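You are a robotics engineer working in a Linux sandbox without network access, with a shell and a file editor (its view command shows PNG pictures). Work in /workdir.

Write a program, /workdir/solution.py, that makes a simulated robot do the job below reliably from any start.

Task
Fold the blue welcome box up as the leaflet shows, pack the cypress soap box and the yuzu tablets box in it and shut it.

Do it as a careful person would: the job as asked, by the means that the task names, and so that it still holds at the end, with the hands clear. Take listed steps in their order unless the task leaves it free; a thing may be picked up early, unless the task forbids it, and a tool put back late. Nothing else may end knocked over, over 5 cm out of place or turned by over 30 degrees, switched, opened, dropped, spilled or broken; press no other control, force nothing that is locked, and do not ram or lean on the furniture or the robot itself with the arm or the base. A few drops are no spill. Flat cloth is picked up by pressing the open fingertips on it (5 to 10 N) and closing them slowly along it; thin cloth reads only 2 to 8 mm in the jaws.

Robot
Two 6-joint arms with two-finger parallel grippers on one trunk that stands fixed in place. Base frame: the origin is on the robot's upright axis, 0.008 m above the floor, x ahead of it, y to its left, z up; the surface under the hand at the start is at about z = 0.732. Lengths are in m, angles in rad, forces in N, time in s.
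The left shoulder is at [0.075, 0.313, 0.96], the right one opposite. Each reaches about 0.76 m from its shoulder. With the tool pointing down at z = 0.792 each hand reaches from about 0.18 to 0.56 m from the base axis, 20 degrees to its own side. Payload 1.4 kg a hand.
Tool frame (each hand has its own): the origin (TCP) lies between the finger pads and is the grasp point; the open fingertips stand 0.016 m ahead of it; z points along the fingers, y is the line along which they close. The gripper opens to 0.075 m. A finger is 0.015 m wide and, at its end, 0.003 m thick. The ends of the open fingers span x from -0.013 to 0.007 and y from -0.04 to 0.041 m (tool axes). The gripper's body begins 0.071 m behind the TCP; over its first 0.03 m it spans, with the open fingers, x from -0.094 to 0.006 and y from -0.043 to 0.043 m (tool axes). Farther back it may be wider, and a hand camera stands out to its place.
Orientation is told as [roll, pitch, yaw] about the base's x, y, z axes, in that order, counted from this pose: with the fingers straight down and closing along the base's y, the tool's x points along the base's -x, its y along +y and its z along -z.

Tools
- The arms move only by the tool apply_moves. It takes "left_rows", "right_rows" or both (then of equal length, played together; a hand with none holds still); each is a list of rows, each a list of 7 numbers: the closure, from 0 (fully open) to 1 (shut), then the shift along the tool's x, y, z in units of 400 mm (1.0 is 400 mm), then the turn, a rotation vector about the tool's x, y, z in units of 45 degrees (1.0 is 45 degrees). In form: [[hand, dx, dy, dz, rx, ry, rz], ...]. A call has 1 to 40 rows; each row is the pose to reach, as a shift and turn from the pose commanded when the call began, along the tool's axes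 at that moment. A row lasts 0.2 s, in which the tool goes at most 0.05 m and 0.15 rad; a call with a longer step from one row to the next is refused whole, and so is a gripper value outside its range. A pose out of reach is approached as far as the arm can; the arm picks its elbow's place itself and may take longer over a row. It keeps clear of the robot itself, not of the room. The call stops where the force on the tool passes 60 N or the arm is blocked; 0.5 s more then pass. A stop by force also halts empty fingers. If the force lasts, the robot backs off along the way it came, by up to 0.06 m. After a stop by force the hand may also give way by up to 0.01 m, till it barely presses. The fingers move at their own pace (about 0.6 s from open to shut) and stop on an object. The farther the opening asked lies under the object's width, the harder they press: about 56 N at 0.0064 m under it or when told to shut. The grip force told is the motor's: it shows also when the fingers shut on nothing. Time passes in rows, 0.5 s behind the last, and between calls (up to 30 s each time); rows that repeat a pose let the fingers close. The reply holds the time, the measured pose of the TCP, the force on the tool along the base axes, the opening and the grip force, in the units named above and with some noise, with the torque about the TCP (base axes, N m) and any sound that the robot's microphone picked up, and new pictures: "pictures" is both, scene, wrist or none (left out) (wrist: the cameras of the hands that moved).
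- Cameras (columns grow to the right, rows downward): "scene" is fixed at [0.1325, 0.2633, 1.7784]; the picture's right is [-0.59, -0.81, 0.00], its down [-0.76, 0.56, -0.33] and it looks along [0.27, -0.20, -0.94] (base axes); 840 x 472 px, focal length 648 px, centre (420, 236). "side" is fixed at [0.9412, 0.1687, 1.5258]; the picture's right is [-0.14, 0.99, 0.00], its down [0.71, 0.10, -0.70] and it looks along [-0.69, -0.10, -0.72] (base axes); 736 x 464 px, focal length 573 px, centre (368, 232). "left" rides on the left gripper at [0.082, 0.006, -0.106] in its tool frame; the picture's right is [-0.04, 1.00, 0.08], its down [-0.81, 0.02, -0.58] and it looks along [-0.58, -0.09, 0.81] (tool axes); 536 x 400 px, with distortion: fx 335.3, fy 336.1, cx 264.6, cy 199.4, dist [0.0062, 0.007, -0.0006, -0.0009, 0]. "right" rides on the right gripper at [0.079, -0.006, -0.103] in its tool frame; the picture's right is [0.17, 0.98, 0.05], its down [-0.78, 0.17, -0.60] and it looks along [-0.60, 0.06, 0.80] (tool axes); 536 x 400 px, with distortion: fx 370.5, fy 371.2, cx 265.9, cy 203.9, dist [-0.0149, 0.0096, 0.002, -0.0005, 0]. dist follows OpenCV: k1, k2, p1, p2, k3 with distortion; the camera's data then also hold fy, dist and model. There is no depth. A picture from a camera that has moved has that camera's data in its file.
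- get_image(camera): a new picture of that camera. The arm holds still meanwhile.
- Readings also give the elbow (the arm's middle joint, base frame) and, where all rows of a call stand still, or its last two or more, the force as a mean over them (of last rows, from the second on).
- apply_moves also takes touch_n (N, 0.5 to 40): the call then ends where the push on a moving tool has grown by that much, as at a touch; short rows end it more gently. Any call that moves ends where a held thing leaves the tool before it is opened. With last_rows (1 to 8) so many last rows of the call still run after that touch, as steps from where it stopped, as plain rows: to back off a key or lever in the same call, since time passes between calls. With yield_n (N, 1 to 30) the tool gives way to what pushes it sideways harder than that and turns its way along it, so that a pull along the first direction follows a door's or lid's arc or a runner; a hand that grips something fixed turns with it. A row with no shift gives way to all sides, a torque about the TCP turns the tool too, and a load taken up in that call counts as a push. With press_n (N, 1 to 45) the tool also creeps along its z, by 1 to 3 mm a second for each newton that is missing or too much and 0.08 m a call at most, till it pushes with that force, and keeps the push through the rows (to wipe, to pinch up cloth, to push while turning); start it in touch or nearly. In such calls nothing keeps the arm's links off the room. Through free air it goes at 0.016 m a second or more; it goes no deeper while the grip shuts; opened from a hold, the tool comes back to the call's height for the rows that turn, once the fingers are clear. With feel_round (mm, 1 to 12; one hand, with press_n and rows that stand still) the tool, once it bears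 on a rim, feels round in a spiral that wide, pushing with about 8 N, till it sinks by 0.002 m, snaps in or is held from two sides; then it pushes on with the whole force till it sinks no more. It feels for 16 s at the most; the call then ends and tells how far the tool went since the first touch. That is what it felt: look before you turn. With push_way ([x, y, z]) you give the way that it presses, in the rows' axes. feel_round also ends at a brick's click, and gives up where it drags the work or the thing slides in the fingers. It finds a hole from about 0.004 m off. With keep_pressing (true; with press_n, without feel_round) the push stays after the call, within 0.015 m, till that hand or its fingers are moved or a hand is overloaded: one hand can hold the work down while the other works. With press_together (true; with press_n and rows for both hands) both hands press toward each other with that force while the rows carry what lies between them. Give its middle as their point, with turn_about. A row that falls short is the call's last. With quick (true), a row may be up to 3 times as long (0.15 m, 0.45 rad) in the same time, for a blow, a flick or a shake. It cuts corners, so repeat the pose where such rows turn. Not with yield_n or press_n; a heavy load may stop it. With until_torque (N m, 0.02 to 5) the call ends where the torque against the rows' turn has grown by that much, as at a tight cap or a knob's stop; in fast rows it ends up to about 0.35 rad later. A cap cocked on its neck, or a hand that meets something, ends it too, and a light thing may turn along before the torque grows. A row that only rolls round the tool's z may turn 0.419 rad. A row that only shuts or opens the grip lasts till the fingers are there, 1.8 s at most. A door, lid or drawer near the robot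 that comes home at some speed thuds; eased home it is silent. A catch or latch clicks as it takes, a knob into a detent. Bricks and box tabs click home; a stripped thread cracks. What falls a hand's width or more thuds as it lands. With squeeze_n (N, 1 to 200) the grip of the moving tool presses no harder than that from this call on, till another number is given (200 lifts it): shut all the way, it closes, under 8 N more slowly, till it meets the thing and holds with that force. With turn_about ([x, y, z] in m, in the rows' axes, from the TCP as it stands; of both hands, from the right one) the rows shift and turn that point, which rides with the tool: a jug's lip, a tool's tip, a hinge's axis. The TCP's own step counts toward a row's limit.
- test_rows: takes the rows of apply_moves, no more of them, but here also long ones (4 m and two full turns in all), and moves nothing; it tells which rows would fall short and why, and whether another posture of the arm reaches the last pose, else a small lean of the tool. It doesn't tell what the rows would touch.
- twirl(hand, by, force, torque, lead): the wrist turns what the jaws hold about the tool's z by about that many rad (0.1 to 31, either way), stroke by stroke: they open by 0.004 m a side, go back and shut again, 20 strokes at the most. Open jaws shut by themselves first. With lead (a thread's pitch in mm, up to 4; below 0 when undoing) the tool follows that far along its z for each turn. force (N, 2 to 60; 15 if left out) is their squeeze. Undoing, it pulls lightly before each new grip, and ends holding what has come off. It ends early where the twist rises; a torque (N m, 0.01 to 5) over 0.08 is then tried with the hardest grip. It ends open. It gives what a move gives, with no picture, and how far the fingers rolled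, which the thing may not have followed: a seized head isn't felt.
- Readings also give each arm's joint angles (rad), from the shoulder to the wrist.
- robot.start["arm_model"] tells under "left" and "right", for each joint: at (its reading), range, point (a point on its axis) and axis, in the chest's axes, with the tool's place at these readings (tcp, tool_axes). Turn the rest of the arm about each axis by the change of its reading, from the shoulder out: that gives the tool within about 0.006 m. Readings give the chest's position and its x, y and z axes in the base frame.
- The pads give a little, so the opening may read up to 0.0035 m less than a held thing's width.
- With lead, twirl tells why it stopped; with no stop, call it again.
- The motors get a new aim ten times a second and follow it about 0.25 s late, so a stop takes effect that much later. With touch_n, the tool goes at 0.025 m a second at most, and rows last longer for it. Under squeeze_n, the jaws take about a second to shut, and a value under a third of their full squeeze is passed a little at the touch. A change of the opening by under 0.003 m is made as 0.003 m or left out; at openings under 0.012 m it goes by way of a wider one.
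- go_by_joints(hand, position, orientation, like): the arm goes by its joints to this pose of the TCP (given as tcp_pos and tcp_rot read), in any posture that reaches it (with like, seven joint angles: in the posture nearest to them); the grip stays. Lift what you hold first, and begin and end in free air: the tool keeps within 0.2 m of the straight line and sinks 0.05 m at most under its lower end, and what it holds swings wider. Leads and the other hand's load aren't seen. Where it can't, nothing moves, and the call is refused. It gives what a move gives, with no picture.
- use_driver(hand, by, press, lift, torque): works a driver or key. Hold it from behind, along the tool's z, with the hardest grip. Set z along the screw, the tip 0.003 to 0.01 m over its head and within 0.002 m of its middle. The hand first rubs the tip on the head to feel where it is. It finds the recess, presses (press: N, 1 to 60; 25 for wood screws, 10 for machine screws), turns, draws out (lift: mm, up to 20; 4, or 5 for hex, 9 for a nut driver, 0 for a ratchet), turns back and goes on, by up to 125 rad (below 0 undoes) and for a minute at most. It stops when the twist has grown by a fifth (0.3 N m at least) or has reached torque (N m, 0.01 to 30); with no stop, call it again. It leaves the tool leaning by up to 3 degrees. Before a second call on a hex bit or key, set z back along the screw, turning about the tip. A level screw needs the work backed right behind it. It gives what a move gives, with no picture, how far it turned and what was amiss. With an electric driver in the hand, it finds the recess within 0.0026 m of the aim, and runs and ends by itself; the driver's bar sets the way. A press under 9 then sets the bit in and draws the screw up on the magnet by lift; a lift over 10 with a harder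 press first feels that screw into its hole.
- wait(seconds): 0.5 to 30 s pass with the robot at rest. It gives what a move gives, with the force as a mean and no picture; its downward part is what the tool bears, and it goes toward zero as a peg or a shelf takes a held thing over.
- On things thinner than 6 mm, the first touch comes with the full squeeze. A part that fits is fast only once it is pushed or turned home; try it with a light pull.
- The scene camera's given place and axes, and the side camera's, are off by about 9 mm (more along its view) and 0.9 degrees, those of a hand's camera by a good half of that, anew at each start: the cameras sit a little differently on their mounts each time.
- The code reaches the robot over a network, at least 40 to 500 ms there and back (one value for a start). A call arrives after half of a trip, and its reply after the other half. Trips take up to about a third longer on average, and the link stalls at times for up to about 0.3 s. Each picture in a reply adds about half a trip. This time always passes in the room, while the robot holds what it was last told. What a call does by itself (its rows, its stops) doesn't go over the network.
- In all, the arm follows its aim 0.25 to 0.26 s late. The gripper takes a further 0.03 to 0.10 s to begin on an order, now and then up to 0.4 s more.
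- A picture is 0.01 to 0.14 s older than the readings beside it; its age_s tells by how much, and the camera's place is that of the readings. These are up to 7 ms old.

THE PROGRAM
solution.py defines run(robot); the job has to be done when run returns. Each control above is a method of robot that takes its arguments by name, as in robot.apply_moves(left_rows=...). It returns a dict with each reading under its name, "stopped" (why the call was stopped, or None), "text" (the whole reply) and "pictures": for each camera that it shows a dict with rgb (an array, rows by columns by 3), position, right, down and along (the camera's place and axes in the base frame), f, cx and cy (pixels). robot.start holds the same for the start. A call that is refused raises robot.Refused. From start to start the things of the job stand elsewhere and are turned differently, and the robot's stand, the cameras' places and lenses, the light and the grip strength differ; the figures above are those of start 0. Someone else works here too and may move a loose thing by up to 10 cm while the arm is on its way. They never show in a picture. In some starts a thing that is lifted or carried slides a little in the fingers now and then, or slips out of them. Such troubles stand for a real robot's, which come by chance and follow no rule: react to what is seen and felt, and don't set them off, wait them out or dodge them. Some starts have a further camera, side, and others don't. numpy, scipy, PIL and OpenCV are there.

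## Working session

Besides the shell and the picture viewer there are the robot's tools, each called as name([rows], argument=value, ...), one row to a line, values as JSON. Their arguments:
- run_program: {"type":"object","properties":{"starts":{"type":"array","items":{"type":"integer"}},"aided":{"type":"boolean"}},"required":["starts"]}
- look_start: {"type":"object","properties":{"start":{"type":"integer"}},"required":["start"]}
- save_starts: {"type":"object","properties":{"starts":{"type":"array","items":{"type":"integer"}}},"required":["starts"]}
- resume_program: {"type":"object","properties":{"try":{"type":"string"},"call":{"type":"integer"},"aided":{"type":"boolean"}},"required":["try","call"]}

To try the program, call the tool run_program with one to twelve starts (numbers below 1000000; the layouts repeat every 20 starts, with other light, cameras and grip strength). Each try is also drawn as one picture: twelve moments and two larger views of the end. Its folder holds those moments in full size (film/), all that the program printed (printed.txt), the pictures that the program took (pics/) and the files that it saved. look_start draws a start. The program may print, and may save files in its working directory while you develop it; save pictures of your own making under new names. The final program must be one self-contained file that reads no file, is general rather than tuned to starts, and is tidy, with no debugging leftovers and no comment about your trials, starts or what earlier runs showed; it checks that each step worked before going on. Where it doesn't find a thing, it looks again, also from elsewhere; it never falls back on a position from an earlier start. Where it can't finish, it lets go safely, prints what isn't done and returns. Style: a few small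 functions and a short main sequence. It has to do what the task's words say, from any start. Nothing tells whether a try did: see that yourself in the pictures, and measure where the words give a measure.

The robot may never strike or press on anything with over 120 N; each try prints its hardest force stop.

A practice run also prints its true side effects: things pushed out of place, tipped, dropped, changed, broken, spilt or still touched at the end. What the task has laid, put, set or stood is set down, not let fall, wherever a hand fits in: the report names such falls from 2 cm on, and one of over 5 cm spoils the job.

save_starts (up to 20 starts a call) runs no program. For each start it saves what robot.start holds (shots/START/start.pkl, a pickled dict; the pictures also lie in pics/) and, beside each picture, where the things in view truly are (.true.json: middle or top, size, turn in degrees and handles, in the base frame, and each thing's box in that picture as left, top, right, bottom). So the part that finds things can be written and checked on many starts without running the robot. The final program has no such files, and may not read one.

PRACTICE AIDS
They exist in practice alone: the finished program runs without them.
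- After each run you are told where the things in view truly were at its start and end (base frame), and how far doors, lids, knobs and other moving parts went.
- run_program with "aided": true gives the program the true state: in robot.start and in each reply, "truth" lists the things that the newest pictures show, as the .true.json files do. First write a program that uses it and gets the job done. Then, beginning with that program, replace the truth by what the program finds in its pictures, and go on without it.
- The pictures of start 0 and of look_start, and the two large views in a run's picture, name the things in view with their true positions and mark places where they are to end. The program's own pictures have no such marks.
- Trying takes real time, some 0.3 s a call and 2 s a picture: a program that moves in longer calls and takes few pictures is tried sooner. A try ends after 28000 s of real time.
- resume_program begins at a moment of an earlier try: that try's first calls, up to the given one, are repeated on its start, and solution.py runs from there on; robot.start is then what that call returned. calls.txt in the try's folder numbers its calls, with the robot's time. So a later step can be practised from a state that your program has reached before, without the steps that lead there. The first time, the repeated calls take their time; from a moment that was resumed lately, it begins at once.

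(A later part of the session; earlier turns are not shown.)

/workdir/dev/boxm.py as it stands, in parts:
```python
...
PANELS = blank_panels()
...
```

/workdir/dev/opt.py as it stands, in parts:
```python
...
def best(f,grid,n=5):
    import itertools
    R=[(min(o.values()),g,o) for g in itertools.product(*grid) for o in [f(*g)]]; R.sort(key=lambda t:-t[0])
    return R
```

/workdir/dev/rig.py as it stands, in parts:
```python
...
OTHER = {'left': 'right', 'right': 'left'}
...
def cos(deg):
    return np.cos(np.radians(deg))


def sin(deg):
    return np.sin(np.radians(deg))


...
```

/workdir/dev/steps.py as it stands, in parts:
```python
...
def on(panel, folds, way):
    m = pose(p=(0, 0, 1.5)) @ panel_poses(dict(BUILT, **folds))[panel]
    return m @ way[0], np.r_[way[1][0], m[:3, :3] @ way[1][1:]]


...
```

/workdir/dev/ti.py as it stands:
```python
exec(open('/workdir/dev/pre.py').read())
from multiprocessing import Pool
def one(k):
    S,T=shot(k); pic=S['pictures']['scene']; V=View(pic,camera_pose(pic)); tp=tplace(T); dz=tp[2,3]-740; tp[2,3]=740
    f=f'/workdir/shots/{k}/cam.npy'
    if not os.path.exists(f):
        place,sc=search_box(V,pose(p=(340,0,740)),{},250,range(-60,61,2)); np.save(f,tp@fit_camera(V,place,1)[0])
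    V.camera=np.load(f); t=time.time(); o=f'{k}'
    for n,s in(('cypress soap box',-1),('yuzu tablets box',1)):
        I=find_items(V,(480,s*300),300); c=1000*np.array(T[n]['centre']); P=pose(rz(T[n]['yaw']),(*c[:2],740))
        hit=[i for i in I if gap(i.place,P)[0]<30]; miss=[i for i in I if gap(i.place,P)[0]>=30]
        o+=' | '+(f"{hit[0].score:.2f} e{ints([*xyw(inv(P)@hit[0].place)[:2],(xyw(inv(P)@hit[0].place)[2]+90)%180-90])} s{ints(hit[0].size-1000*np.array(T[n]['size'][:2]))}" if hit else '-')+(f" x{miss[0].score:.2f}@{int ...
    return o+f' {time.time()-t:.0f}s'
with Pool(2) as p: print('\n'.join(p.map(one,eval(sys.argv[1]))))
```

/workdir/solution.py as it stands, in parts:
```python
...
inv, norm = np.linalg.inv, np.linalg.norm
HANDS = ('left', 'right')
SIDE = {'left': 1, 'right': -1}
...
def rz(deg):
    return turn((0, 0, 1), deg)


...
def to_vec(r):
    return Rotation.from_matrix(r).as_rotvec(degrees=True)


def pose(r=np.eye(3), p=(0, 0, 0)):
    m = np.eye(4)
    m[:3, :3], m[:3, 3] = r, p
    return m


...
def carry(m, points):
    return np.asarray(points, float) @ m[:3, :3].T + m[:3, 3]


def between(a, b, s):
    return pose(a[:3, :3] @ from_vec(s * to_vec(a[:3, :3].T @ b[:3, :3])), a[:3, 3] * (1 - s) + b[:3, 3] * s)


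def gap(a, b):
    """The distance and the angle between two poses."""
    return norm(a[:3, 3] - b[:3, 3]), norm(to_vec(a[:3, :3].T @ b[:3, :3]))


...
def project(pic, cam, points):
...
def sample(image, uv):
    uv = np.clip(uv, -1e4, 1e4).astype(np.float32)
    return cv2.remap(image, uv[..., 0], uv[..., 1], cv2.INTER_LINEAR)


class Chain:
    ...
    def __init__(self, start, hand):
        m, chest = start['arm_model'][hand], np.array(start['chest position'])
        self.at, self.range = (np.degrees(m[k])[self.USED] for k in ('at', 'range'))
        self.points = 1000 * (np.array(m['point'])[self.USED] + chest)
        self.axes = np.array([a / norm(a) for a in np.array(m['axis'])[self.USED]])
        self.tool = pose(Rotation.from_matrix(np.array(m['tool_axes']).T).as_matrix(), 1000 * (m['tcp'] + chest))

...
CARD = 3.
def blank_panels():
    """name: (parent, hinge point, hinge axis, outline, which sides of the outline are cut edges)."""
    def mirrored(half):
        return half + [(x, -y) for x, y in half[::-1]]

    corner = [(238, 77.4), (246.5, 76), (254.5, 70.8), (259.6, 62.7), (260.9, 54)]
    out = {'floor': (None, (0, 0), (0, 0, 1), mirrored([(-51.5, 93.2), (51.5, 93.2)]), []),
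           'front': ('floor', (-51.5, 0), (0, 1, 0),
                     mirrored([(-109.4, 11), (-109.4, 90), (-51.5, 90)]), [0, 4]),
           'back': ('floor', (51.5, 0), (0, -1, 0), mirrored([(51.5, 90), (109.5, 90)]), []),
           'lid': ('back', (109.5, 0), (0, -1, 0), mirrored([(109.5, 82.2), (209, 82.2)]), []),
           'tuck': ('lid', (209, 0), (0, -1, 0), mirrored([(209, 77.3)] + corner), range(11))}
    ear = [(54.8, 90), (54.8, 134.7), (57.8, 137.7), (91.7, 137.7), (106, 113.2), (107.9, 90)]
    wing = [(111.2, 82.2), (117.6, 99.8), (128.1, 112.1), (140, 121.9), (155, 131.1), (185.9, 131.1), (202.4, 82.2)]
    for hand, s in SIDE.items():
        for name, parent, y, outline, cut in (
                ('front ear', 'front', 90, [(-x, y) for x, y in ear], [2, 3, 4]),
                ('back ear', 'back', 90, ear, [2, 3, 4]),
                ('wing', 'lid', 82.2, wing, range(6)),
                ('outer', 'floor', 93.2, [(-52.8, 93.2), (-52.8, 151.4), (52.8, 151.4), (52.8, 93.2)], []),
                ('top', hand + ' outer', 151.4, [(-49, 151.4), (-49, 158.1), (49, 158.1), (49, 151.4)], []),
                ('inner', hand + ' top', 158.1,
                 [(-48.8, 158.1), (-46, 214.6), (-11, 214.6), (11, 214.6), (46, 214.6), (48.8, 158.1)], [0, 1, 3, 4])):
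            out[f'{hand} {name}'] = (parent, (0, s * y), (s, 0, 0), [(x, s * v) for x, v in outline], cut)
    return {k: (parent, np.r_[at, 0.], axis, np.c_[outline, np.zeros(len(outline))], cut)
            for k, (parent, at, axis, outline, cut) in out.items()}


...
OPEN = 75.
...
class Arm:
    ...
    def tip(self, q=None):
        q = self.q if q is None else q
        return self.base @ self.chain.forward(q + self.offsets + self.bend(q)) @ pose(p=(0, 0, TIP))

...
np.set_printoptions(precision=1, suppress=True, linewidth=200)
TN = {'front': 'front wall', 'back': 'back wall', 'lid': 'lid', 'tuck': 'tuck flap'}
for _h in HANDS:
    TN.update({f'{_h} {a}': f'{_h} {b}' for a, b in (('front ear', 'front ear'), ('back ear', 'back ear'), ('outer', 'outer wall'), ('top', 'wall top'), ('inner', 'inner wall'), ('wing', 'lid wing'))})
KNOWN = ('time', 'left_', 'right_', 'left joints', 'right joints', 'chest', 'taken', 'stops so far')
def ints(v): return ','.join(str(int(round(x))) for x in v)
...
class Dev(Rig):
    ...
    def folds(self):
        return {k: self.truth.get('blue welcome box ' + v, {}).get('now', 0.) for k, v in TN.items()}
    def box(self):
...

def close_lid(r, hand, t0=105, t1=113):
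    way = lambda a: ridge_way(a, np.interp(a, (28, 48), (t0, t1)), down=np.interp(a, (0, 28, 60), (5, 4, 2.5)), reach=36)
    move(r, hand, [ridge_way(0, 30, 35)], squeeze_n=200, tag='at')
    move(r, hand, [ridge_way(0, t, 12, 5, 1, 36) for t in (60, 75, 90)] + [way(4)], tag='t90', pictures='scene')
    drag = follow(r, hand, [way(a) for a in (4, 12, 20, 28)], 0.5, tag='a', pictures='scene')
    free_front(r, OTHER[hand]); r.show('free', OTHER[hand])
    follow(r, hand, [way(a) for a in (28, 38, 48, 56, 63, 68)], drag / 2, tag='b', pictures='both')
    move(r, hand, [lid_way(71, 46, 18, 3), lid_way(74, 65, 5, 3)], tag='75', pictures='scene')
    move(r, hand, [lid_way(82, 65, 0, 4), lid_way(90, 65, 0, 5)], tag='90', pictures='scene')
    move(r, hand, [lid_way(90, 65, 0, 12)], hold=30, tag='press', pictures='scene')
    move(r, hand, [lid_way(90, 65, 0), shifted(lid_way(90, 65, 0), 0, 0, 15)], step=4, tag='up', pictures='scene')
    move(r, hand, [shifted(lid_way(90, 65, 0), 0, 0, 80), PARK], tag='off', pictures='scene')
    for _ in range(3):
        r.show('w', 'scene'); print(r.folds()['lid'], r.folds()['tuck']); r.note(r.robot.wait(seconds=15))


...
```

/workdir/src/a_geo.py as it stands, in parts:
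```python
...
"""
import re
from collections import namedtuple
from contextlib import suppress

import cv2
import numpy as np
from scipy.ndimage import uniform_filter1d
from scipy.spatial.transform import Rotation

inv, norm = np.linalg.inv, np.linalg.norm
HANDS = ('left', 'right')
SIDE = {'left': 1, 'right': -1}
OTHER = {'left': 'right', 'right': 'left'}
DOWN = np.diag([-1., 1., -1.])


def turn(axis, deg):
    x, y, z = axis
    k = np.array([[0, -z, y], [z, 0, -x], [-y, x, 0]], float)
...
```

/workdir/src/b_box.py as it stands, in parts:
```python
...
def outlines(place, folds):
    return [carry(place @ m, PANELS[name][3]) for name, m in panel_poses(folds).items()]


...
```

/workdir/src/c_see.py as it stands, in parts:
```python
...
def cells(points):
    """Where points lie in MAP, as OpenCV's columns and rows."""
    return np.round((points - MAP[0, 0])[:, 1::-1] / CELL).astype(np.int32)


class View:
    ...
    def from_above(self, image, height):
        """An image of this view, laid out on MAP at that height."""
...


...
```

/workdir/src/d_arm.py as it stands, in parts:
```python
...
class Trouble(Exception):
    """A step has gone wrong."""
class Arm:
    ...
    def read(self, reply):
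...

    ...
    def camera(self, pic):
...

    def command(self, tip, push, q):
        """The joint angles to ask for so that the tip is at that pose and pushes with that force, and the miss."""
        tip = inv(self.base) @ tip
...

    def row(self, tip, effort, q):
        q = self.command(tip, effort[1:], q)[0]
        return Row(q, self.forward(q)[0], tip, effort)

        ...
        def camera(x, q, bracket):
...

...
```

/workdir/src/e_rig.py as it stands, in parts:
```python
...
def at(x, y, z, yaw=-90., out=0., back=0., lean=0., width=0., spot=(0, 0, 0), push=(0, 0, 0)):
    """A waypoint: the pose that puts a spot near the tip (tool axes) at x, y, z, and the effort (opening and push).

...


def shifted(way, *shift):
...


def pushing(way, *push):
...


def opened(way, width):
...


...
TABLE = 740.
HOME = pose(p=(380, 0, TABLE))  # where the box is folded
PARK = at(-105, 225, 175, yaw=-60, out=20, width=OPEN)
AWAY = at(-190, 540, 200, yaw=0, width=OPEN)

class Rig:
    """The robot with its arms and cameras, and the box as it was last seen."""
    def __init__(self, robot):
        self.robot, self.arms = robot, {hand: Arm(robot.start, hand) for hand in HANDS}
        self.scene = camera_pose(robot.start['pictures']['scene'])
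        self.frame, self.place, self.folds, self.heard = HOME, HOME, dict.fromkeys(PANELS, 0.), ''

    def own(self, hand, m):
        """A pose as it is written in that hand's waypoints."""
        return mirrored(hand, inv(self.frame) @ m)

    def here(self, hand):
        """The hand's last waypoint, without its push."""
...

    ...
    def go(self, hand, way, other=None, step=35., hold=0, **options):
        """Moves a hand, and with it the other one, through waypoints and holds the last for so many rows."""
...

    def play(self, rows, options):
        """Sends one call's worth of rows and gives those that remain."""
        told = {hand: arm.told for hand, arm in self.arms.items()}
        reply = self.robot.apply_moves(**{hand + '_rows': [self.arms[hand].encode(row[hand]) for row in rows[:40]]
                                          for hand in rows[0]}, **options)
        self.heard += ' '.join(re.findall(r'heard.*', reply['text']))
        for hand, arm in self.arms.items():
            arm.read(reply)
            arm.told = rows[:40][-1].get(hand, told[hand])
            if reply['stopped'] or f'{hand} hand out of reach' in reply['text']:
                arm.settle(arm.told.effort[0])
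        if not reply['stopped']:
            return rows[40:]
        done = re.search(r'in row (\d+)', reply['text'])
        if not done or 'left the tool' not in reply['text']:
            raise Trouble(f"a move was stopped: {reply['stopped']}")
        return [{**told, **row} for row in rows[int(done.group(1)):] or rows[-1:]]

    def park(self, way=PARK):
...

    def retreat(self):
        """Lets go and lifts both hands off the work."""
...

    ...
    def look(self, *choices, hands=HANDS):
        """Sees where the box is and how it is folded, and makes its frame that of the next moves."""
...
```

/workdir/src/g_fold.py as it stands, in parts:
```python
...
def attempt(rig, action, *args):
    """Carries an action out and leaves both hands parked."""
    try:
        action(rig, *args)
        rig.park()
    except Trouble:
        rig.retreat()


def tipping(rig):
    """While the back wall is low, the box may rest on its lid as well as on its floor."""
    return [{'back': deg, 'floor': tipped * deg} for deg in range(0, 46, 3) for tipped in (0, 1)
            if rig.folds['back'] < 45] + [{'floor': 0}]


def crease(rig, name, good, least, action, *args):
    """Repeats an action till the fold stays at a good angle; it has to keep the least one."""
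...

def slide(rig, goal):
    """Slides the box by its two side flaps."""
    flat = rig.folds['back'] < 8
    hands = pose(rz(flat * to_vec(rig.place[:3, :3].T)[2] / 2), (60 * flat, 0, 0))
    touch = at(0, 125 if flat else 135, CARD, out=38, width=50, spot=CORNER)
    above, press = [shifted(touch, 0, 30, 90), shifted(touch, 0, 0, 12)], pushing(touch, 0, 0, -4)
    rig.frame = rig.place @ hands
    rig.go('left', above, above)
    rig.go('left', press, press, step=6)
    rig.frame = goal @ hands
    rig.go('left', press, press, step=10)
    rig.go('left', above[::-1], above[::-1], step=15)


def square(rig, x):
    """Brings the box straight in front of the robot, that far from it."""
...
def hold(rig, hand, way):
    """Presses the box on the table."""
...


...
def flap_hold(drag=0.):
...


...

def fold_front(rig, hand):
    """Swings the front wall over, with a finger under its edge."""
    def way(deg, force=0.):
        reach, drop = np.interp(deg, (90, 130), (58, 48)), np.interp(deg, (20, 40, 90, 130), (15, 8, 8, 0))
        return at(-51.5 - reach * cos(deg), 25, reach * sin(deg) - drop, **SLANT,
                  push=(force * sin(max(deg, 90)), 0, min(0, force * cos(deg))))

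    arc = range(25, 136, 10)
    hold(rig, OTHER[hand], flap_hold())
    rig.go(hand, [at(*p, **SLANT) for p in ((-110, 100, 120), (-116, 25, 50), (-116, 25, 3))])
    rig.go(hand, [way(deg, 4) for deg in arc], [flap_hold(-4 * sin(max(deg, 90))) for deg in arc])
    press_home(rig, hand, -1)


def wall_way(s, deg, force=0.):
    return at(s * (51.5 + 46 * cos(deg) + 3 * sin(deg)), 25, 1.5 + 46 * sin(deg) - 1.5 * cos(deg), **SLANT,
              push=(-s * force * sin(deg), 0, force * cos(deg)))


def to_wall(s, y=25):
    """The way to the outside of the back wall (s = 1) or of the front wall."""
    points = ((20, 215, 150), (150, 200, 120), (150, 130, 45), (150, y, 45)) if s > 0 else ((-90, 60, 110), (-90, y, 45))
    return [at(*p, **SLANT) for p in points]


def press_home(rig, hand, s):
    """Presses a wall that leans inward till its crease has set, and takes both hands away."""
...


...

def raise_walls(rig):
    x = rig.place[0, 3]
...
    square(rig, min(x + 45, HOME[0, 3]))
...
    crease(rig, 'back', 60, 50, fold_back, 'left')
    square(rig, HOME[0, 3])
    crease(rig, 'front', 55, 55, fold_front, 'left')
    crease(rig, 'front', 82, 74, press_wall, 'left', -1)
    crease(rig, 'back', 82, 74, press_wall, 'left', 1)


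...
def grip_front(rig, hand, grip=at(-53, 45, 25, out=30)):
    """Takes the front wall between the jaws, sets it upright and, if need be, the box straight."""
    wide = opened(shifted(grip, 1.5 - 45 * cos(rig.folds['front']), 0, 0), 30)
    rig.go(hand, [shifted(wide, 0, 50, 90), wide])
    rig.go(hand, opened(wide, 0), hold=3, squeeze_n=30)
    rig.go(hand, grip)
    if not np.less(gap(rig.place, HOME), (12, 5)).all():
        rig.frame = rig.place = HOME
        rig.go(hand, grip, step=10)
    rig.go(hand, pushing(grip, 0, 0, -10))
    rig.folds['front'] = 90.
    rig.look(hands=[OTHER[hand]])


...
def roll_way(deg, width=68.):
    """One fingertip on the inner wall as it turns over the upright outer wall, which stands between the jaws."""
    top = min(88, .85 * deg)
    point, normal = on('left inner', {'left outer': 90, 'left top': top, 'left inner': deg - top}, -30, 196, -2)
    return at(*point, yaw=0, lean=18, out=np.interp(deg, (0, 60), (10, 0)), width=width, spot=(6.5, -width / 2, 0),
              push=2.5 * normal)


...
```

```bash
cd /workdir && cat > src/f_items.py <<'EOF'


# ---------------------------------------------------------------- finding the small boxes

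LENGTHS, WIDTHS, HEIGHT = range(68, 101, 4), range(44, 57, 4), 17.
Item = namedtuple('Item', 'score place size')


def surfaces(view):
    """A picture's colours on a log scale, how much each pixel looks like wood, and how much like a pale carton."""
    rgb = view.pic['rgb'].astype(np.float32)
    light = rgb.sum(2) + 30
    wood = np.clip((-view.tint / light - .06) / .04, 0, 1)
    pale = np.clip(5 * light / np.average(light, weights=wood + 1e-6) - 2, 0, 1) * (view.blue < .6)
    return np.log(rgb + 30), wood, pale.astype(np.float32)


def edge_maps(image):
    """How clearly an edge runs across the rows, and across the columns, at each cell of an image."""
    down, right = (norm(cv2.Sobel(cv2.blur(image, size), cv2.CV_32F, *order), axis=2) / 8
                   for size, order in (((3, 1), (0, 1)), ((1, 3), (1, 0))))
    return [np.maximum(a - 2 * b - .01, 0) / (a + .02) for a, b in ((down, right), (right, down))]


def item_scores(view, maps, frame, grid):
    """For each point of a grid, how well a small box along the frame's x fits there, and its best length and width."""
    (colours, wood, pale), camera = maps, inv(frame) @ view.camera
    high, low = (project(view.pic, camera, grid + (0, 0, z)) for z in (HEIGHT, 0))
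    inner, outer = (cv2.boxFilter(sample(wood, low), -1, size, normalize=False) for size in ((39, 59), (53, 73)))
    score, sizes = (outer - inner) / (53 * 73 - 39 * 59) * cv2.blur(sample(pale, high), (19, 31)), []
    edges, toward = [edge_maps(sample(colours, uv)) for uv in (high, low)], camera[:3, 3] - grid
    for axis, spans, side in ((0, LENGTHS, WIDTHS[0]), (1, WIDTHS, LENGTHS[0])):
        top, foot = (uniform_filter1d(m[axis], int(side / CELL) + 1, 1 - axis) for m in edges)
        ahead, behind = (top + .4 * foot * (s * toward[..., axis] > .15 * toward[..., 2]) for s in (1, -1))
        pairs = np.array([np.roll(ahead, -k, axis) * np.roll(behind, k, axis) for k in np.int32(np.divide(spans, 2 * CELL))])
        score *= np.sqrt(np.abs(pairs.max(0)))
        sizes.append(np.take(spans, pairs.argmax(0)))
    return score, np.stack(sizes, -1)


def apart(items):
    """The items, the clearest first, without those that overlap a clearer one."""
    kept = []
    for item in sorted(items, key=lambda i: -i.score):
        if all(gap(item.place, other.place)[0] > 55 for other in kept):
            kept.append(item)
    return kept


def find_items(view, centre, reach):
    """What looks like a small box on the table within reach of a point."""
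    steps, maps, found = np.arange(-reach - 70, reach + 70, CELL), surfaces(view), []
    grid = np.stack(np.meshgrid(steps, steps, 0., indexing='ij'), -1)[:, :, 0]
    for deg in range(0, 180, 4):
        frame = pose(rz(deg), (*centre[:2], TABLE))
        score, sizes = item_scores(view, maps, frame, grid)
        peaks = (score > .12) & (score == cv2.dilate(score, np.ones((25, 25)))) & (norm(grid, axis=2) < reach)
        found += [Item(s, frame @ pose(p=p), size) for s, p, size in zip(score[peaks], grid[peaks], sizes[peaks])]
    return apart(found)


def spot_items(rig, count):
    """That many small boxes outside of the big one, as the scene camera and the hands' cameras see them together."""
    for way in (AWAY, at(-80, 380, 230, yaw=0, width=OPEN), at(-100, 260, 230, yaw=-30, width=OPEN)):
        rig.park(way)
        scene, seen = rig.view('scene'), []
        for hand in HANDS:
            seen += [item for view in (scene, rig.view(hand)) for item in find_items(view, (450, 280 * SIDE[hand]), 350)
                     if item.place[1, 3] * SIDE[hand] > 0 and gap(item.place, rig.place)[0] > 80]
        items = apart(item._replace(score=sum(i.score for i in seen if gap(i.place, item.place)[0] < 15)) for item in seen)
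        if len(items) >= count and items[count - 1].score > .4:
            return items[:count]
    raise Trouble('a small box is not to be seen')
EOF
cat > src/h_pack.py <<'EOF'


# ---------------------------------------------------------------- handling the small boxes

def nearer_hand(item):
    return 'left' if item.place[1, 3] > 0 else 'right'


def best_grasp(rig, hand, item):
    """Makes the item's frame that of the next moves; gives the yaw and the leans that reach it best."""
    def ease(grasp):
        room = min(8, *(rig.room(hand, at(0, 0, z, **grasp)) for z in (5, 60)))
        return room - abs(grasp['lean'] - 12) / 10 - abs(grasp['out']) / 3 - at(0, 0, 0, **grasp)[0][:3, 0] @ forward

    rig.frame = item.place
    forward = rig.own(hand, np.eye(4))[:3, 0]
    return max((dict(yaw=yaw, lean=lean, out=out) for yaw in (0, 180) for lean in (0, 12, 22, 32)
                for out in (0, -8, 8, -16, 16)), key=ease)


def take(rig, hand, item):
    """Grips a small box across its width, looking at it twice on the way down; gives the hand's lean."""
    bearing = np.degrees(np.arctan2(item.place[1, 3] - 313 * SIDE[hand], item.place[0, 3] - 75))
    rig.frame = pose(rz(bearing), item.place[:3, 3])
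    way = at(-45, 0, 130, yaw=0, width=OPEN)
    for reach in (120, 25):
        rig.go(hand, way, hold=1)
        found = find_items(rig.view(hand), item.place[:3, 3], reach)
        if not found:
            raise Trouble('a small box is no longer where it was')
        item = found[0]
        grasp = best_grasp(rig, hand, item)
        way = at(0, 0, 60, width=OPEN, **grasp)
    rig.go(hand, [way, at(0, 0, 5, width=OPEN, **grasp)], step=15)
    rig.go(hand, at(0, 0, 5, **grasp), hold=6, squeeze_n=12)
    carry_to(rig, hand, at(0, 0, 20, **grasp))
    return grasp['lean']


def carry_to(rig, hand, way, step=25.):
    rig.go(hand, way, step=step)
    if not 35 < rig.arms[hand].width < 60:
        raise Trouble('a small box is not in the jaws')


def set_down(rig, hand, way):
    """Lowers what the hand holds till it rests, and lets it go."""
    carry_to(rig, hand, [shifted(way, 0, 0, 12), way], step=12)
    rig.go(hand, pushing(way, 0, 0, -2), hold=1)
    loose = opened(way, rig.arms[hand].width + 7)
    rig.go(hand, [loose] * 4 + [shifted(loose, 0, 0, 90)], step=20, squeeze_n=200)


def flat_goal(rig):
    """Where the flat blank is to lie: as near to HOME as the leaflet, which stands somewhere behind it, surely allows."""
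    ways = np.array([rz(deg)[:, 0] for deg in range(-22, 23, 2)]).T
    behind = np.maximum((np.vstack(outlines(rig.place, {})) @ ways).max(0), 530)
    room = (behind - (np.vstack(outlines(np.eye(4), {})) @ ways).max(0)) / ways[0]
    return min(HOME[0, 3], room.min())


def work_area(rig, x):
    """How far each cell of MAP is from where the blank and the hands will pass."""
    free = np.ones(MAP.shape[:2], np.uint8)
    for s in np.linspace(0, 1, 12):
        for p in outlines(between(rig.place, pose(p=(x, 0, TABLE)), s), {}):
            cv2.fillConvexPoly(free, cells(p), 0)
    for near, far, side in ((x - 110, 480, 200), (x - 55, 435, 215), (325, 375, 260), (x, min(x + 45, 380) + 261, 135)):
        cv2.fillConvexPoly(free, cells(np.array([(near, -side, 0), (near, side, 0), (far, side, 0), (far, -side, 0)])), 0)
    return CELL * cv2.distanceTransform(free, cv2.DIST_L2, 5)


def in_the_way(item, area):
    points = [(a * item.size[0], b * item.size[1], 0) for a in (-.5, 0, .5) for b in (-.5, .5)]
    columns, rows = cells(carry(item.place, points)).T
    return area[rows, columns].min() < 12


def free_spot(rig, item, area):
    """The nearest place on the bare table that is clear of the work area and easy to reach."""
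    view = rig.view('scene')
    colours = cv2.blur(view.from_above(surfaces(view)[0], TABLE), (3, 3))
    distance = norm(MAP[..., :2] - item.place[:2, 3], axis=2)
    change = colours - np.median(colours[(distance > 60) & (distance < 90) & (area > 0)], 0)
    steep = cv2.morphologyEx(colours, cv2.MORPH_GRADIENT, np.ones((3, 3))).max(2)
    bare = (np.ptp(change, axis=2) < .2) & (np.abs(change.mean(2)) < .4) & (steep < .1)
    room = CELL * cv2.distanceTransform(np.uint8(bare | (distance < 55)), cv2.DIST_L2, 5)
    _, patches = cv2.connectedComponents(np.uint8(room > 12))
    reach = norm(MAP[..., :2] - (75, 313 * SIDE[nearer_hand(item)]), axis=2)
    good = (patches == patches.flat[distance.argmin()]) & (room > 55) & (area > 55) & (reach > 250) & (reach < 490)
    if not good.any():
        raise Trouble('there is no free place for a small box that is in the way')
    return pose(p=MAP[good][distance[good].argmin()] + (0, 0, TABLE))


def set_aside(rig, item, area):
    hand, spot = nearer_hand(item), free_spot(rig, item, area)
    lean = take(rig, hand, item)
    rig.frame = spot
    carry_to(rig, hand, at(0, 0, 20, yaw=0, lean=lean))
    set_down(rig, hand, at(0, 0, 5, yaw=0, lean=lean))


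def make_room(rig):
    """Sets the small boxes aside where they are in the way, and lays the blank straight."""
    x = flat_goal(rig)
    for _ in range(7):
        area = work_area(rig, x)
        items = [item for item in spot_items(rig, 2) if in_the_way(item, area)]
        if not items:
            rig.park()
            rig.look()
            return square(rig, x)
        attempt(rig, set_aside, items[0], area)
    raise Trouble('a small box stays in the way')


def put_in(rig, item, level):
    """Lays a small box in the middle of the tray, on so many others."""
    hand = nearer_hand(item)
    lean = take(rig, hand, item)
    rig.frame = rig.place
    carry_to(rig, hand, [at(40, 290, 30, yaw=-20, lean=lean), at(-8, 190, 30, lean=lean)])
    carry_to(rig, hand, [at(-8, y, 85, lean=lean) for y in (180, 0)])
    set_down(rig, hand, at(-3, 0, CARD + 5 + level * HEIGHT, lean=lean))
    rig.go(hand, shifted(rig.here(hand), -15, 150, 20))


def pack(rig):
    packed = 0
    for _ in range(8):
        item = min(spot_items(rig, 2 - packed), key=lambda i: i.size[0])
        packed += attempt(rig, put_in, item, packed)
        rig.look()
        if packed == 2:
            return
    raise Trouble('a small box could not be put in')
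EOF
python3 - <<'EOF'
s=open('/workdir/src/g_fold.py').read()
s=s.replace('''    """Carries an action out and leaves both hands parked."""
    try:
        action(rig, *args)
        rig.park()
    except Trouble:
        rig.retreat()
''','''    """Carries an action out and leaves both hands parked; tells whether it ran to its end."""
    try:
        action(rig, *args)
        rig.park()
        return True
    except Trouble:
        rig.retreat()
        return False
''')
open('/workdir/src/g_fold.py','w').write(s)
s=open('/workdir/src/e_rig.py').read()
s=s.replace("AWAY = at(-190, 540, 200, yaw=0,","AWAY = at(-180, 530, 210, yaw=-30,")
open('/workdir/src/e_rig.py','w').write(s)
EOF
cat > dev/hook.py <<'EOF'


# ================================================================ DEV HOOK
import pickle, time, glob, sys, os, traceback
np.set_printoptions(precision=1, suppress=True, linewidth=200)
TN = {'front': 'front wall', 'back': 'back wall', 'lid': 'lid', 'tuck': 'tuck flap'}
for _h in HANDS:
    TN.update({f'{_h} {a}': f'{_h} {b}' for a, b in (('front ear', 'front ear'), ('back ear', 'back ear'), ('outer', 'outer wall'), ('top', 'wall top'), ('inner', 'inner wall'), ('wing', 'lid wing'))})
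KNOWN = ('time', 'left_', 'right_', 'left joints', 'right joints', 'chest', 'taken', 'stops so far')
def ints(v): return ','.join(str(int(round(x))) for x in v)
def short(k): return ''.join(w[0] for w in k.split()) if ' ' in k else k
def xyw(m): return np.r_[m[:2, 3], to_vec(m[:3, :3])[2]]
class D:
    log, truth, n, W, rig, shown, lines, states, t0 = [], {}, 0, None, None, {}, [], {}, time.time()
def say(s, level=0):
    D.lines.append((level, D.n, s))
    with open('trace.txt', 'a') as f: f.write(f"{level} {D.n} {s}\n")
def where():
    f = sys._getframe(); o = []
    while f:
        if f.f_code.co_name not in ('where', 'note', 'call', 'play', 'go', 'view', 'run', 'attempt', 'dev_attempt', 'dev_play', 'dev_look', '<listcomp>', '<genexpr>', '<dictcomp>', 'carry_to'):
            return f'{f.f_code.co_name}+{f.f_lineno - f.f_code.co_firstlineno}'
        f = f.f_back
def tfolds(): return {'floor': D.truth.get('blue welcome box', {}).get('tilt', 0), **{k: D.truth.get('blue welcome box ' + v, {}).get('now', 0.) for k, v in TN.items()}}
def tpose(name, deg=0):
    t = D.truth.get(name)
    if t is None: return None
    m = pose(rz(t['yaw'] + deg), (*1000 * np.array(t['centre'][:2]), TABLE))
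    return m if D.W is None else D.W @ m
def tbox(): return tpose('blue welcome box', 90)
class Proxy:
    def __init__(self, robot): self._r, self.start, self.Refused = robot, robot.start, robot.Refused; self.note(robot.start)
    def note(self, reply):
        for t in reply.get('truth') or []: D.truth[t['name']] = t
        for l in reply['text'].split('\n'):
            if not l.startswith(KNOWN): say(f"! {where()} {l.replace('out of reach, approached as far as the arm can', '')[:140]}", int('left the tool' in l))
    def __getattr__(self, k):
        def call(**a):
            if k == 'apply_moves' and any(where().startswith(p) for p in PICS): a['pictures'] = 'both'
            r = getattr(self._r, k)(**a); D.n += 1; self.note(r); D.reply = r
            return r
        return call
def record(rig, kind, **k):
    D.log.append(dict(kind=kind, n=D.n, tag=where(), frame=rig.frame, place=rig.place, folds=dict(rig.folds), tbox=tbox(), tfolds=tfolds(), items={n: (tpose(n), D.truth[n]) for n in D.truth if n.endswith(('soap box', 'tablets box'))},
                      qs={h: a.q for h, a in rig.arms.items()}, ws={h: a.width for h, a in rig.arms.items()}, **k))
_play, _view, _look, _attempt, _spot, _find, _fb = Rig.play, Rig.view, Rig.look, attempt, spot_items, find_items, find_blank
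def dev_play(rig, rows, options):
    last = rows[:40][-1]
    try: return _play(rig, rows, options)
    finally:
        record(rig, 'move')
        for c, p in (D.reply.get('pictures') or {}).items():
            if c != 'side': record(rig, 'pic', cam=c, pic=p, camera=rig.scene if c == 'scene' else rig.arms[c].camera(p))
        f = tfolds(); ch = {k: v for k, v in f.items() if abs(v - D.shown.get(k, 0)) > 1.5}; D.shown.update(ch)
        e = ' '.join(f"{h[0]} {ints(rig.own(h, a.tip())[:3, 3])} e{ints((rig.own(h, a.tip()) - rig.own(h, last[h].tip))[:3, 3])}" + (f" w{a.width:.0f}" if abs(a.width - last[h].effort[0]) > 2 else '') for h, a in rig.arms.items() if h in last)
        b = xyw(inv(rig.place) @ tbox()) if D.truth and D.W is not None else [0]
        say(f"{where()} {' '.join(f'{short(k)}={v:.0f}' for k, v in ch.items())}|{'box ' + ints(b) if max(map(abs, b)) > 2.5 else ''}| {e}", 1)
def dev_view(rig, camera):
    v = _view(rig, camera); record(rig, 'pic', cam=camera, pic=v.pic, camera=v.camera); D.log[-1]['tag'] = sys._getframe(1).f_code.co_name + ' ' + sys._getframe(2).f_code.co_name
    return v
def dev_look(rig, *choices, hands=HANDS):
    before = rig.place, dict(rig.folds); t = time.time()
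    try: _look(rig, *choices, hands=hands)
    finally:
        record(rig, 'look', before=before, choices=choices, hands=hands); f = tfolds(); names = {k for c in choices for d in c for k in d} - {'floor'}
        if D.truth: say(f"  look {ints(xyw(rig.place))} e{ints(xyw(inv(tbox()) @ rig.place))} " + ' '.join(f'{short(k)}{f[k]:.0f}{v - f[k]:+.0f}' for k, v in rig.folds.items() if k in names or abs(v - f[k]) > (4 if ' ' not in k else 15) or abs(f[k] - D.lastf.get(k, 0)) > 4))
        else: say(f"  look {ints(xyw(rig.place))} " + ' '.join(f'{short(k)}{v:.0f}' for k, v in rig.folds.items() if k in names))
        D.lastf = f
D.lastf = {}
def snapshot(rig):
    D.states[D.n] = pickle.dumps(dict(time=D.reply.get('time'), step=D.step, W=D.W, truth=D.truth, rig={k: v for k, v in vars(rig).items() if k not in ('robot', 'arms')}, arms={h: dict(vars(a), told=tuple(a.told)) for h, a in rig.arms.items()}))
def dev_attempt(rig, action, *args):
    if action.__name__ == STOP: raise SystemExit
    snapshot(rig); say(f"{action.__name__} {' '.join(str(a) for a in args if isinstance(a, (str, int)))}")
    def act(*a):
        try: action(*a)
        except Trouble as e: say(f'TROUBLE {e}'); raise
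    o = _attempt(rig, act, *args)
    if action.__name__ in ('put_in', 'set_aside', 'close_lid') and D.truth:
        say('  ' + ' '.join(f"{n[0]} {ints(xyw(inv(tbox()) @ tpose(n)))} z{1000 * (t['foot_top_z'][0] - D.truth['blue welcome box']['foot_top_z'][0]):.0f} t{t['tilt']}" for n, t in D.truth.items() if n.endswith(('soap box', 'tablets box'))))
    return o
def item_text(i):
    T = [tpose(n) for n in D.truth if n.endswith(('soap box', 'tablets box'))]
    e = min((xyw(inv(t) @ i.place) for t in T), key=lambda e: norm(e[:2])) if T else None
    return f"{i.score:.2f}@{ints(i.place[:2, 3])}" + (f" e{ints([*e[:2], (e[2] + 90) % 180 - 90])}" if e is not None and norm(e[:2]) < 40 else '')
def spot_items(rig, count):
    o = _spot(rig, count); say('  spot ' + ' | '.join(map(item_text, o))); return o
def find_items(view, centre, reach, *a):
    o = _find(view, centre, reach, *a)
    if reach < 200: say('  near ' + ' | '.join(map(item_text, o[:2])))
    return o
def find_blank(rig):
    _fb(rig); say(f'blank {ints(xyw(rig.place))}')
Rig.play, Rig.view, Rig.look, attempt = dev_play, dev_view, dev_look, dev_attempt
def run(robot):
    first = 0
    try:
        if 'arm_model' in robot.start and not RESUME: rig = Rig(Proxy(robot))
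        else:
            S = pickle.load(open(glob.glob(f'/workdir/runs/{RESUME[0]}*')[0] + '/states.pkl', 'rb')); s = pickle.loads(S[RESUME[1]])
            rig = Rig.__new__(Rig); vars(rig).update(s['rig']); rig.arms = {}; D.W, D.truth, D.n, first = s['W'], s['truth'], RESUME[1], s['step']; D.reply = robot.start; D.shown = tfolds()
            for h, v in s['arms'].items(): rig.arms[h] = Arm.__new__(Arm); vars(rig.arms[h]).update(v, told=Row(*v['told']))
            rig.robot = Proxy(robot)
        D.rig = rig
        for D.step in range(first, len(STEPS)):
            STEPS[D.step][1](rig)
            if D.step == 0:
                if D.truth: D.W = rig.place @ inv(tbox())
                say('cal ' + ' '.join(f'{ints(a.offsets)} m{ints(a.mount[:3, 3])}' for a in rig.arms.values()) + (f' W{ints(xyw(inv(HOME) @ D.W @ HOME))}' if D.truth else '')); snapshot(rig)
        say('DONE')
    except Trouble as e: say(f'FAILED {e}')
    except SystemExit: say('STOP')
    except Exception: say('CRASH ' + traceback.format_exc()[-700:].replace('\n', ' // '))
    finally:
        print(D.lines[-1][2], round(time.time() - D.t0), 's')
        pickle.dump(D.states, open('states.pkl', 'wb'))
        pickle.dump(dict(log=D.log, arms={h: dict(vars(a), told=None) for h, a in D.rig.arms.items()}), open('log.pkl', 'wb'))
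EOF
cat > dev/mk.sh <<'EOF'
#!/bin/bash
# mk.sh [python assignments: RESUME=('046_start9',120) STOP='pry' PICS=('roll_side',)]
cd /workdir; (cat src/*.py dev/hook.py; echo "RESUME, STOP, PICS = None, None, ()"; for a in "$@"; do echo "$a"; done) > solution.py; python3 -m py_compile solution.py
EOF
cat > dev/tr.sh <<'EOF'
#!/bin/bash
# tr.sh RUN [from to]: summary, or all lines between two calls
for d in /workdir/runs/$1*; do
if [ -z "$2" ]; then echo "== $(basename $d)"; grep '^0' $d/trace.txt | cut -d' ' -f2- | awk '{ if ($2=="look"||$2=="near") { $1=""; printf "%s", $0 } else printf "\n%s", $0 } END {print ""}' | sed 's/ look / > /g'
else awk -v a=$2 -v b=$3 '$2>=a && $2<=b' $d/trace.txt | cut -d' ' -f2-; fi; done
EOF
chmod +x dev/*.sh; dev/mk.sh
head -3 runs/045*/calls.txt; wc -l src/*.py | tail -1
```

```text
1 3.5 s apply_moves
2 3.6 s get_image
3 6.5 s apply_moves
 1265 total
```

run_program(starts=[9], aided=true)

```text
start 9: the program ran to its end; ended at 360 s after 169 calls; force stops 1, the hardest at 65 N; side effects: none; picture: runs/047_start9/film.png
truly, at the start (base frame, m): blue welcome box middle [0.345, 0.054, 0.749], turned -93.0 degrees; cypress soap box middle [0.515, -0.247, 0.757], turned 140.0 degrees; blue welcome box inside top [0.349, 0.054, 0.751], turned -93.0 degrees; yuzu tablets box middle [0.573, 0.34, 0.756], turned 129.0 degrees; blue welcome box left inner wall middle [0.356, 0.24, 0.749], turned to -0.0 degrees (shut 90.0, open 0.0); blue welcome box right inner wall middle [0.334, -0.132, 0.749], turned to -0.0 degrees (shut 90.0, open 0.0); blue welcome box left wall top middle [0.354, 0.208, 0.749], turned to -0.0 degrees (shut 90.0, open 0.0); blue welcome box right wall top middle [0.336, -0.101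, 0.749], turned to -0.0 degrees (shut 90.0, open 0.0); blue welcome box left front ear middle [0.273, 0.171, 0.749], turned to -0.0 degrees (shut 90.0, open 0.0); blue welcome box left outer wall middle [0.352, 0.176, 0.749], turned to -0.0 degrees (shut 90.0, open 0.0); blue welcome box right outer wall middle [0.338, -0.068, 0.749], turned to -0.0 degrees (shut 90.0, open 0.0); blue welcome box right front ear middle [0.26, -0.054, 0.749], turned to -0.0 degrees (shut 90.0, open 0.0); blue welcome box right back ear middle [0.418, -0.063, 0.749], turned to 0.0 degrees (shut 90.0, open 0.0); blue welcome box left back ear middle [0.431, 0.161, 0.749], turned to 0.0 degrees (shut 90.0, open 0.0)
truly, at the end (base frame, m): blue welcome box middle [0.46, -0.005, 0.749], turned -109.0 degrees; cypress soap box middle [0.515, -0.247, 0.757], turned 140.0 degrees; blue welcome box inside top [0.464, -0.007, 0.751], turned -109.0 degrees; yuzu tablets box middle [0.573, 0.34, 0.756], turned 129.0 degrees; blue welcome box right inner wall middle [0.4, -0.182, 0.749], turned to 0.2 degrees (shut 90.0, open 0.0); blue welcome box right front ear middle [0.371, -0.093, 0.776], turned to -3.8 degrees (shut 90.0, open 0.0); blue welcome box right wall top middle [0.41, -0.152, 0.749], turned to -0.2 degrees (shut 90.0, open 0.0); blue welcome box left front ear middle [0.443, 0.119, 0.776], turned to -3.8 degrees (shut 90.0, open 0.0); blue welcome box right outer wall middle [0.42, -0.121, 0.749], turned to 0.0 degrees (shut 90.0, open 0.0); blue welcome box right back ear middle [0.487, -0.133, 0.772], turned to -0.7 degrees (shut 90.0, open 0.0); blue welcome box right lid wing middle [0.533, -0.139, 0.839], turned to 0.0 degrees (shut 90.0, open 0.0); blue welcome box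 front wall middle [0.408, 0.012, 0.778], turned to 83.8 degrees (shut 90.0, open 0.0); blue welcome box left wall top middle [0.51, 0.141, 0.749], turned to 0.0 degrees (shut 90.0, open 0.0); blue welcome box left inner wall middle [0.52, 0.171, 0.749], turned to -0.0 degrees (shut 90.0, open 0.0); blue welcome box left outer wall middle [0.499, 0.111, 0.749], turned to 0.1 degrees (shut 90.0, open 0.0); blue welcome box left back ear middle [0.56, 0.079, 0.772], turned to -1.5 degrees (shut 90.0, open 0.0)
truly, parts that move: blue welcome box left inner wall turns from 90 (shut) to 0 (open) degrees: -0 at the start, -0 to -0 on the way, -0 at the end; blue welcome box right inner wall turns from 90 (shut) to 0 (open) degrees: -0 at the start, -0.1 to 0.6 on the way, 0.2 at the end; blue welcome box left wall top turns from 90 (shut) to 0 (open) degrees: -0 at the start, -0 to 0.1 on the way, 0 at the end; blue welcome box right wall top turns from 90 (shut) to 0 (open) degrees: -0 at the start, -0.5 to 0.1 on the way, -0.2 at the end; blue welcome box left front ear turns from 90 (shut) to 0 (open) degrees: -0 at the start, -16.3 to 1.7 on the way, -3.8 at the end; blue welcome box left outer wall turns from 90 (shut) to 0 (open) degrees: -0 at the start, -0 to 1.9 on the way, 0.1 at the end; blue welcome box right outer wall turns from 90 (shut) to 0 (open) degrees: -0 at the start, -0.5 to 0.1 on the way, 0 at the end; blue welcome box right front ear turns from 90 (shut) to 0 (open) degrees: -0 at the start, -16.3 to -0 on the way, -3.8 at the end
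FAILED the back flap stays at only 57 degrees 355 s
```

```bash
cd /workdir && dev/tr.sh 047
```

```text
== 047_start9

2 blank 344,54,-4
55 cal 0,0,0,3,1,-1 m-1,0,-6 -1,0,1,1,-1,3 m2,1,2 W-5,0,-1
59   spot 1.16@571,336 e2,2,0 | 1.07@507,-249 e-1,-1,1 > 340,54,-4 e-1,0,0
63 slide  > 330,10,-1 e1,0,1 back0-0
71 slide  > 329,7,-1 e0,0,0 back0-0
79 pry left 36 104 > 324,10,-3 e0,0,0 back19-1
88 slide  > 371,1,-1 e0,0,0 back19-2
96 pry right -38 45 > 383,-3,-1 e-2,0,0 floor17+0 front16-0 back18-0
105 fold_back left > 384,0,-1 e-1,1,0 floor0-0 back77-1
116 fold_front left > 438,-6,-17 e0,0,0 front22-0
127 fold_front left > 445,-5,-18 e0,1,0 front84-0 lfe-4-0
138 press_wall left 1
142 ! press_wall+3 stopped in row 11 (left hand): the force on the tool passed its limit at 65 N (the readings are from after the stop); the commanded pose is 
142 TROUBLE a move was stopped: stopped in row 11 (left hand): the force on the tool passed its limit at 65 N (the readings are from after the stop); the commanded pose is now the measured one > 446,-12,-20 e0,1,0 back58+1 lw40-37
147 press_wall left 1 > 450,-10,-19 e-1,1,1 back56+1 lw40-37
158 press_wall left 1 > 455,-6,-20 e0,0,0 back56+1 lw30-26
169 FAILED the back flap stays at only 57 degrees
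```

```bash
cd /workdir && dev/tr.sh 047 63 71;  dev/tr.sh 047 105 143 | cut -c1-140
```

```text
63   look 340,54,-4 e-1,0,0 
63 slide 
64 slide+7 || l -1,121,23 e-1,1,4 r 2,119,20 e2,0,1
65 slide+8 || l -6,123,6 e-6,3,-1 r -3,122,6 e-3,3,-1
66 slide+10 |box -7,-44,2| l 3,127,6 e3,7,-1 r 2,116,7 e2,-4,0
67 slide+11 |box -8,-44,2| l -1,152,94 e-1,2,-3 r -2,151,95 e-2,1,-2
68 park+2 |box -8,-44,2| l -107,224,176 e-2,-1,1 r -104,224,177 e1,-1,2
71   look 330,10,-1 e1,0,1 back0-0
71 slide 
105   look 383,-3,-1 e-2,0,0 floor17+0 front16-0 back18-0
105 fold_back left
106 hold+3 floor=0|| r 2,165,21 e2,0,3
107 hold+4 || r -8,168,-2 e-8,3,-9
108 fold_back+7 || l 205,99,21 e3,1,1
109 fold_back+8 lid=10 lbe=-3 lw=7 rbe=-3|| l -46,97,84 e6,-1,3
110 fold_back+8 || l -46,97,84 e6,-1,3
111 fold_back+9 back=77 lid=1|| l -104,224,177 e1,-1,2
112 let_go+1 lw=2|| r -11,214,115 e-1,-1,-2
113 park+2 || l -105,225,175 e0,0,0 r -104,225,175 e1,0,0
116   look 384,0,-1 e-1,1,0 floor0-0 back77-1
116 fold_front left
117 hold+3 || r 1,166,20 e1,1,2
118 hold+4 || r -8,168,-1 e-8,3,-8
119 fold_front+9 || l -115,19,9 e1,-1,3
120 fold_front+10 front=32|box 33,0,-9| l -63,38,27 e-45,19,-10 r -2,167,-1 e-2,2,-8
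121 press_home+2 front=6|box 64,-8,-18| l -34,51,-1 e-20,32,-30 r 1,165,-1 e1,0,-9
122 press_home+4 front=22 back=76|box 62,-7,-17| l -105,224,175 e0,-1,0 r 3,166,1 e3,1,-6
123 let_go+1 |box 54,-5,-16| r -12,213,115 e-2,-2,-2
124 park+2 |box 54,-5,-16| l -104,225,176 e1,0,1 r -105,226,173 e0,1,-2
127   look 438,-6,-17 e0,0,0 front22-0
127 fold_front left
128 hold+3 || r 0,165,20 e0,0,2
129 hold+4 || r -9,169,-2 e-9,4,-10
130 fold_front+9 || l -117,16,9 e-1,-3,3
131 fold_front+10 front=106|box 10,2,-3| l -32,21,37 e-14,2,1 r -8,167,-2 e-8,2,-9
132 press_home+2 front=144 lfe=-16 rfe=-16|box 10,2,-3| l -14,23,18 e0,4,-12 r -8,166,-2 e-8,1,-10
133 press_home+4 front=84 lfe=-4 rfe=-4|box 10,2,-3| l -106,223,179 e-1,-2,4 r -7,167,-2 e-7,2,-9
134 let_go+1 |box 7,2,-1| r -12,215,115 e-2,0,-2
135 park+2 |box 7,2,-1| l -106,226,178 e-1,1,3 r -106,224,174 e-1,-1,-1
138   look 445,-5,-18 e0,1,0 front84-0 lfe-4-0
138 press_wall left 1
139 hold+3 || r 0,166,21 e0,1,3
140 hold+4 || r -10,171,-3 e-10,6,-10
141 press_wall+2 back=40 lw=56 rbe=-1|box 7,-9,-2| l 101,53,55 e-49,34,8
142 ! press_wall+3 stopped in row 11 (left hand): the force on the tool passed its limit at 65 N (the readings are from after the stop); the
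142 press_wall+3 back=57 lw=40|box 2,-8,-2| l 53,22,8 e31,3,-30 r 0,172,7 e0,7,0
142 TROUBLE a move was stopped: stopped in row 11 (left hand): the force on the tool passed its limit at 65 N (the readings are from after t
143 retreat+3 |box 3,-8,-2| l 82,11,126 e30,-12,-24 r -3,172,139 e-4,-1,-11
```

```bash
cd /workdir && python3 - <<'EOF'
def sub(f,*pairs):
    p=f'/workdir/src/{f}.py'; s=open(p).read()
    for a,b in pairs:
        assert s.count(a)==1,(a,s.count(a)); s=s.replace(a,b)
    open(p,'w').write(s)
def fn(f,name,new):
    import re
    p=f'/workdir/src/{f}.py'; s=open(p).read()
    m=re.search(r'^( *)def '+name+r'\(.*?(?=\n\n+(?!\1 )(?=.)|\Z)',s,re.S|re.M); assert m
    m=re.search(r'^( *)def '+name+r'\([^\n]*\n(?:\1 [^\n]*\n|\n(?=\1 ))*',s,re.M)
    open(p,'w').write(s[:m.start()]+new.lstrip('\n')+s[m.end():])
import inspect
open('/workdir/dev/ed.py','w').write('''import re
def sub(f,*pairs):
    p=f'/workdir/src/{f}.py' if '/' not in f else f; s=open(p).read()
    for a,b in pairs:
        assert s.count(a)==1,(a,s.count(a)); s=s.replace(a,b)
    open(p,'w').write(s)
def fn(f,name,new):
    p=f'/workdir/src/{f}.py'; s=open(p).read()
    m=re.search(r'^( *)def '+name+r'\\([^\\n]*\\n(?:\\1 [^\\n]*\\n|\\n(?=\\1 ))*',s,re.M)
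    open(p,'w').write(s[:m.start()]+new.lstrip('\\n')+(s[m.end():] if new else s[m.end():].lstrip('\\n')))
''')
exec(open('/workdir/dev/ed.py').read())
fn('g_fold','fold_front','''
def fold_front(rig, hand):
    """Swings the front wall over, with a finger under its edge."""
    def way(deg, force=0.):
        return at(-54 - 58 * cos(deg), -50, 58 * sin(deg) - np.interp(deg, (15, 45), (12, 9)), **SLANT,
                  back=np.interp(deg, (30, 90), (18, 0)), push=(force, 0, force * cos(deg) / 2))

    hold(rig, OTHER[hand], flap_hold())
    rig.go(hand, [shifted(way(15), *shift) for shift in ((0, 120, 120), (-6, 0, 50), (-6, 0, 0))])
    rig.go(hand, [way(deg, 3) for deg in range(15, 96, 8)], flap_hold(-3), step=5)
    rig.go(hand, at(-32, -50, 48, **SLANT, push=(4, 0, 0)), step=5)
    press_home(rig, hand, -1)
''')
fn('g_fold','wall_way','''
def wall_way(s, deg, force=0.):
    """A fingertip on the outside of the back wall (s = 1) or of the front wall."""
    return at(s * (51.5 + 46 * cos(deg) + 3 * sin(deg)), 25 if s > 0 else -50, 1.5 + 46 * sin(deg) - 1.5 * cos(deg), **SLANT,
              push=(-s * force * sin(deg), 0, force * cos(deg)))
''')
fn('g_fold','to_wall','''
def to_wall(s, y=25):
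    behind, before = ((20, 215, 150), (150, 200, 120), (150, 130, 45), (150, y, 45)), ((-95, 0, 110), (-95, -50, 45))
    return [at(*p, **SLANT) for p in (behind if s > 0 else before)]
''')
fn('g_fold','square','''
def square(rig):
    """Brings the box to where it is to be worked on."""
    for _ in range(4):
        if rig.in_place():
            return
        attempt(rig, slide)
        rig.look(tipping(rig))
    raise Trouble('the box does not slide into place')
''')
fn('g_fold','raise_walls','''
def raise_walls(rig):
    crease(rig, 'back', 13, 9, pry, 'left', 36, 104)
    rig.goal = min(rig.goal + 45, HOME[0, 3])
    crease(rig, 'front', 13, 9, pry, 'right', -38, 45)
    crease(rig, 'back', 60, 50, fold_back, 'left')
    rig.goal = HOME[0, 3]
    crease(rig, 'front', 55, 55, fold_front, 'left')
    crease(rig, 'front', 82, 74, press_wall, 'left', -1)
    crease(rig, 'back', 82, 74, press_wall, 'left', 1)
''')
sub('g_fold',("def slide(rig, goal):","def slide(rig):"),
("    rig.frame = goal @ hands\n","    goal = pose(p=(rig.goal, 0, TABLE))\n    rig.frame = between(rig.place, goal, 1 + 6 / (np.dot(gap(rig.place, goal), (1, 2)))) @ hands\n"),
("        attempt(rig, action, *args)\n","        if rig.folds['right outer'] < 20:\n            square(rig)\n        attempt(rig, action, *args)\n"),
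("        square(rig, HOME[0, 3])\n",""),
("    if not np.less(gap(rig.place, HOME), (12, 5)).all():","    if not rig.in_place():"))
sub('e_rig',("        self.frame, self.place, self.folds, self.heard = HOME, HOME, dict.fromkeys(PANELS, 0.), ''\n",
"""        self.frame, self.place, self.folds, self.heard = HOME, HOME, dict.fromkeys(PANELS, 0.), ''
        self.goal = HOME[0, 3]

    def in_place(self):
        \"\"\"Whether the box lies straight ahead, at the distance that is its goal for now.\"\"\"
        return np.less(np.abs([self.place[0, 3] - self.goal, self.place[1, 3], gap(self.place, HOME)[1]]), (12, 20, 4)).all()
"""))
sub('h_pack',("    x = flat_goal(rig)\n","    rig.goal = flat_goal(rig)\n"),("area = work_area(rig, x)","area = work_area(rig, rig.goal)"),("            return square(rig, x)","            return"),(", and lays the blank straight",""))
sub('d_arm',("        q = self.command(tip, effort[1:], q)[0]\n","        q, miss = self.command(tip, effort[1:], q)\n        if miss > 25:\n            raise Trouble(f'a pose is out of the {self.hand} hand\\'s reach')\n"))
EOF
sed -i "s/rig = Rig.__new__(Rig); /rig = Rig.__new__(Rig); rig.goal = 380.; /" dev/hook.py
dev/mk.sh "RESUME=('047',116)"
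```

```text
(no output)
```

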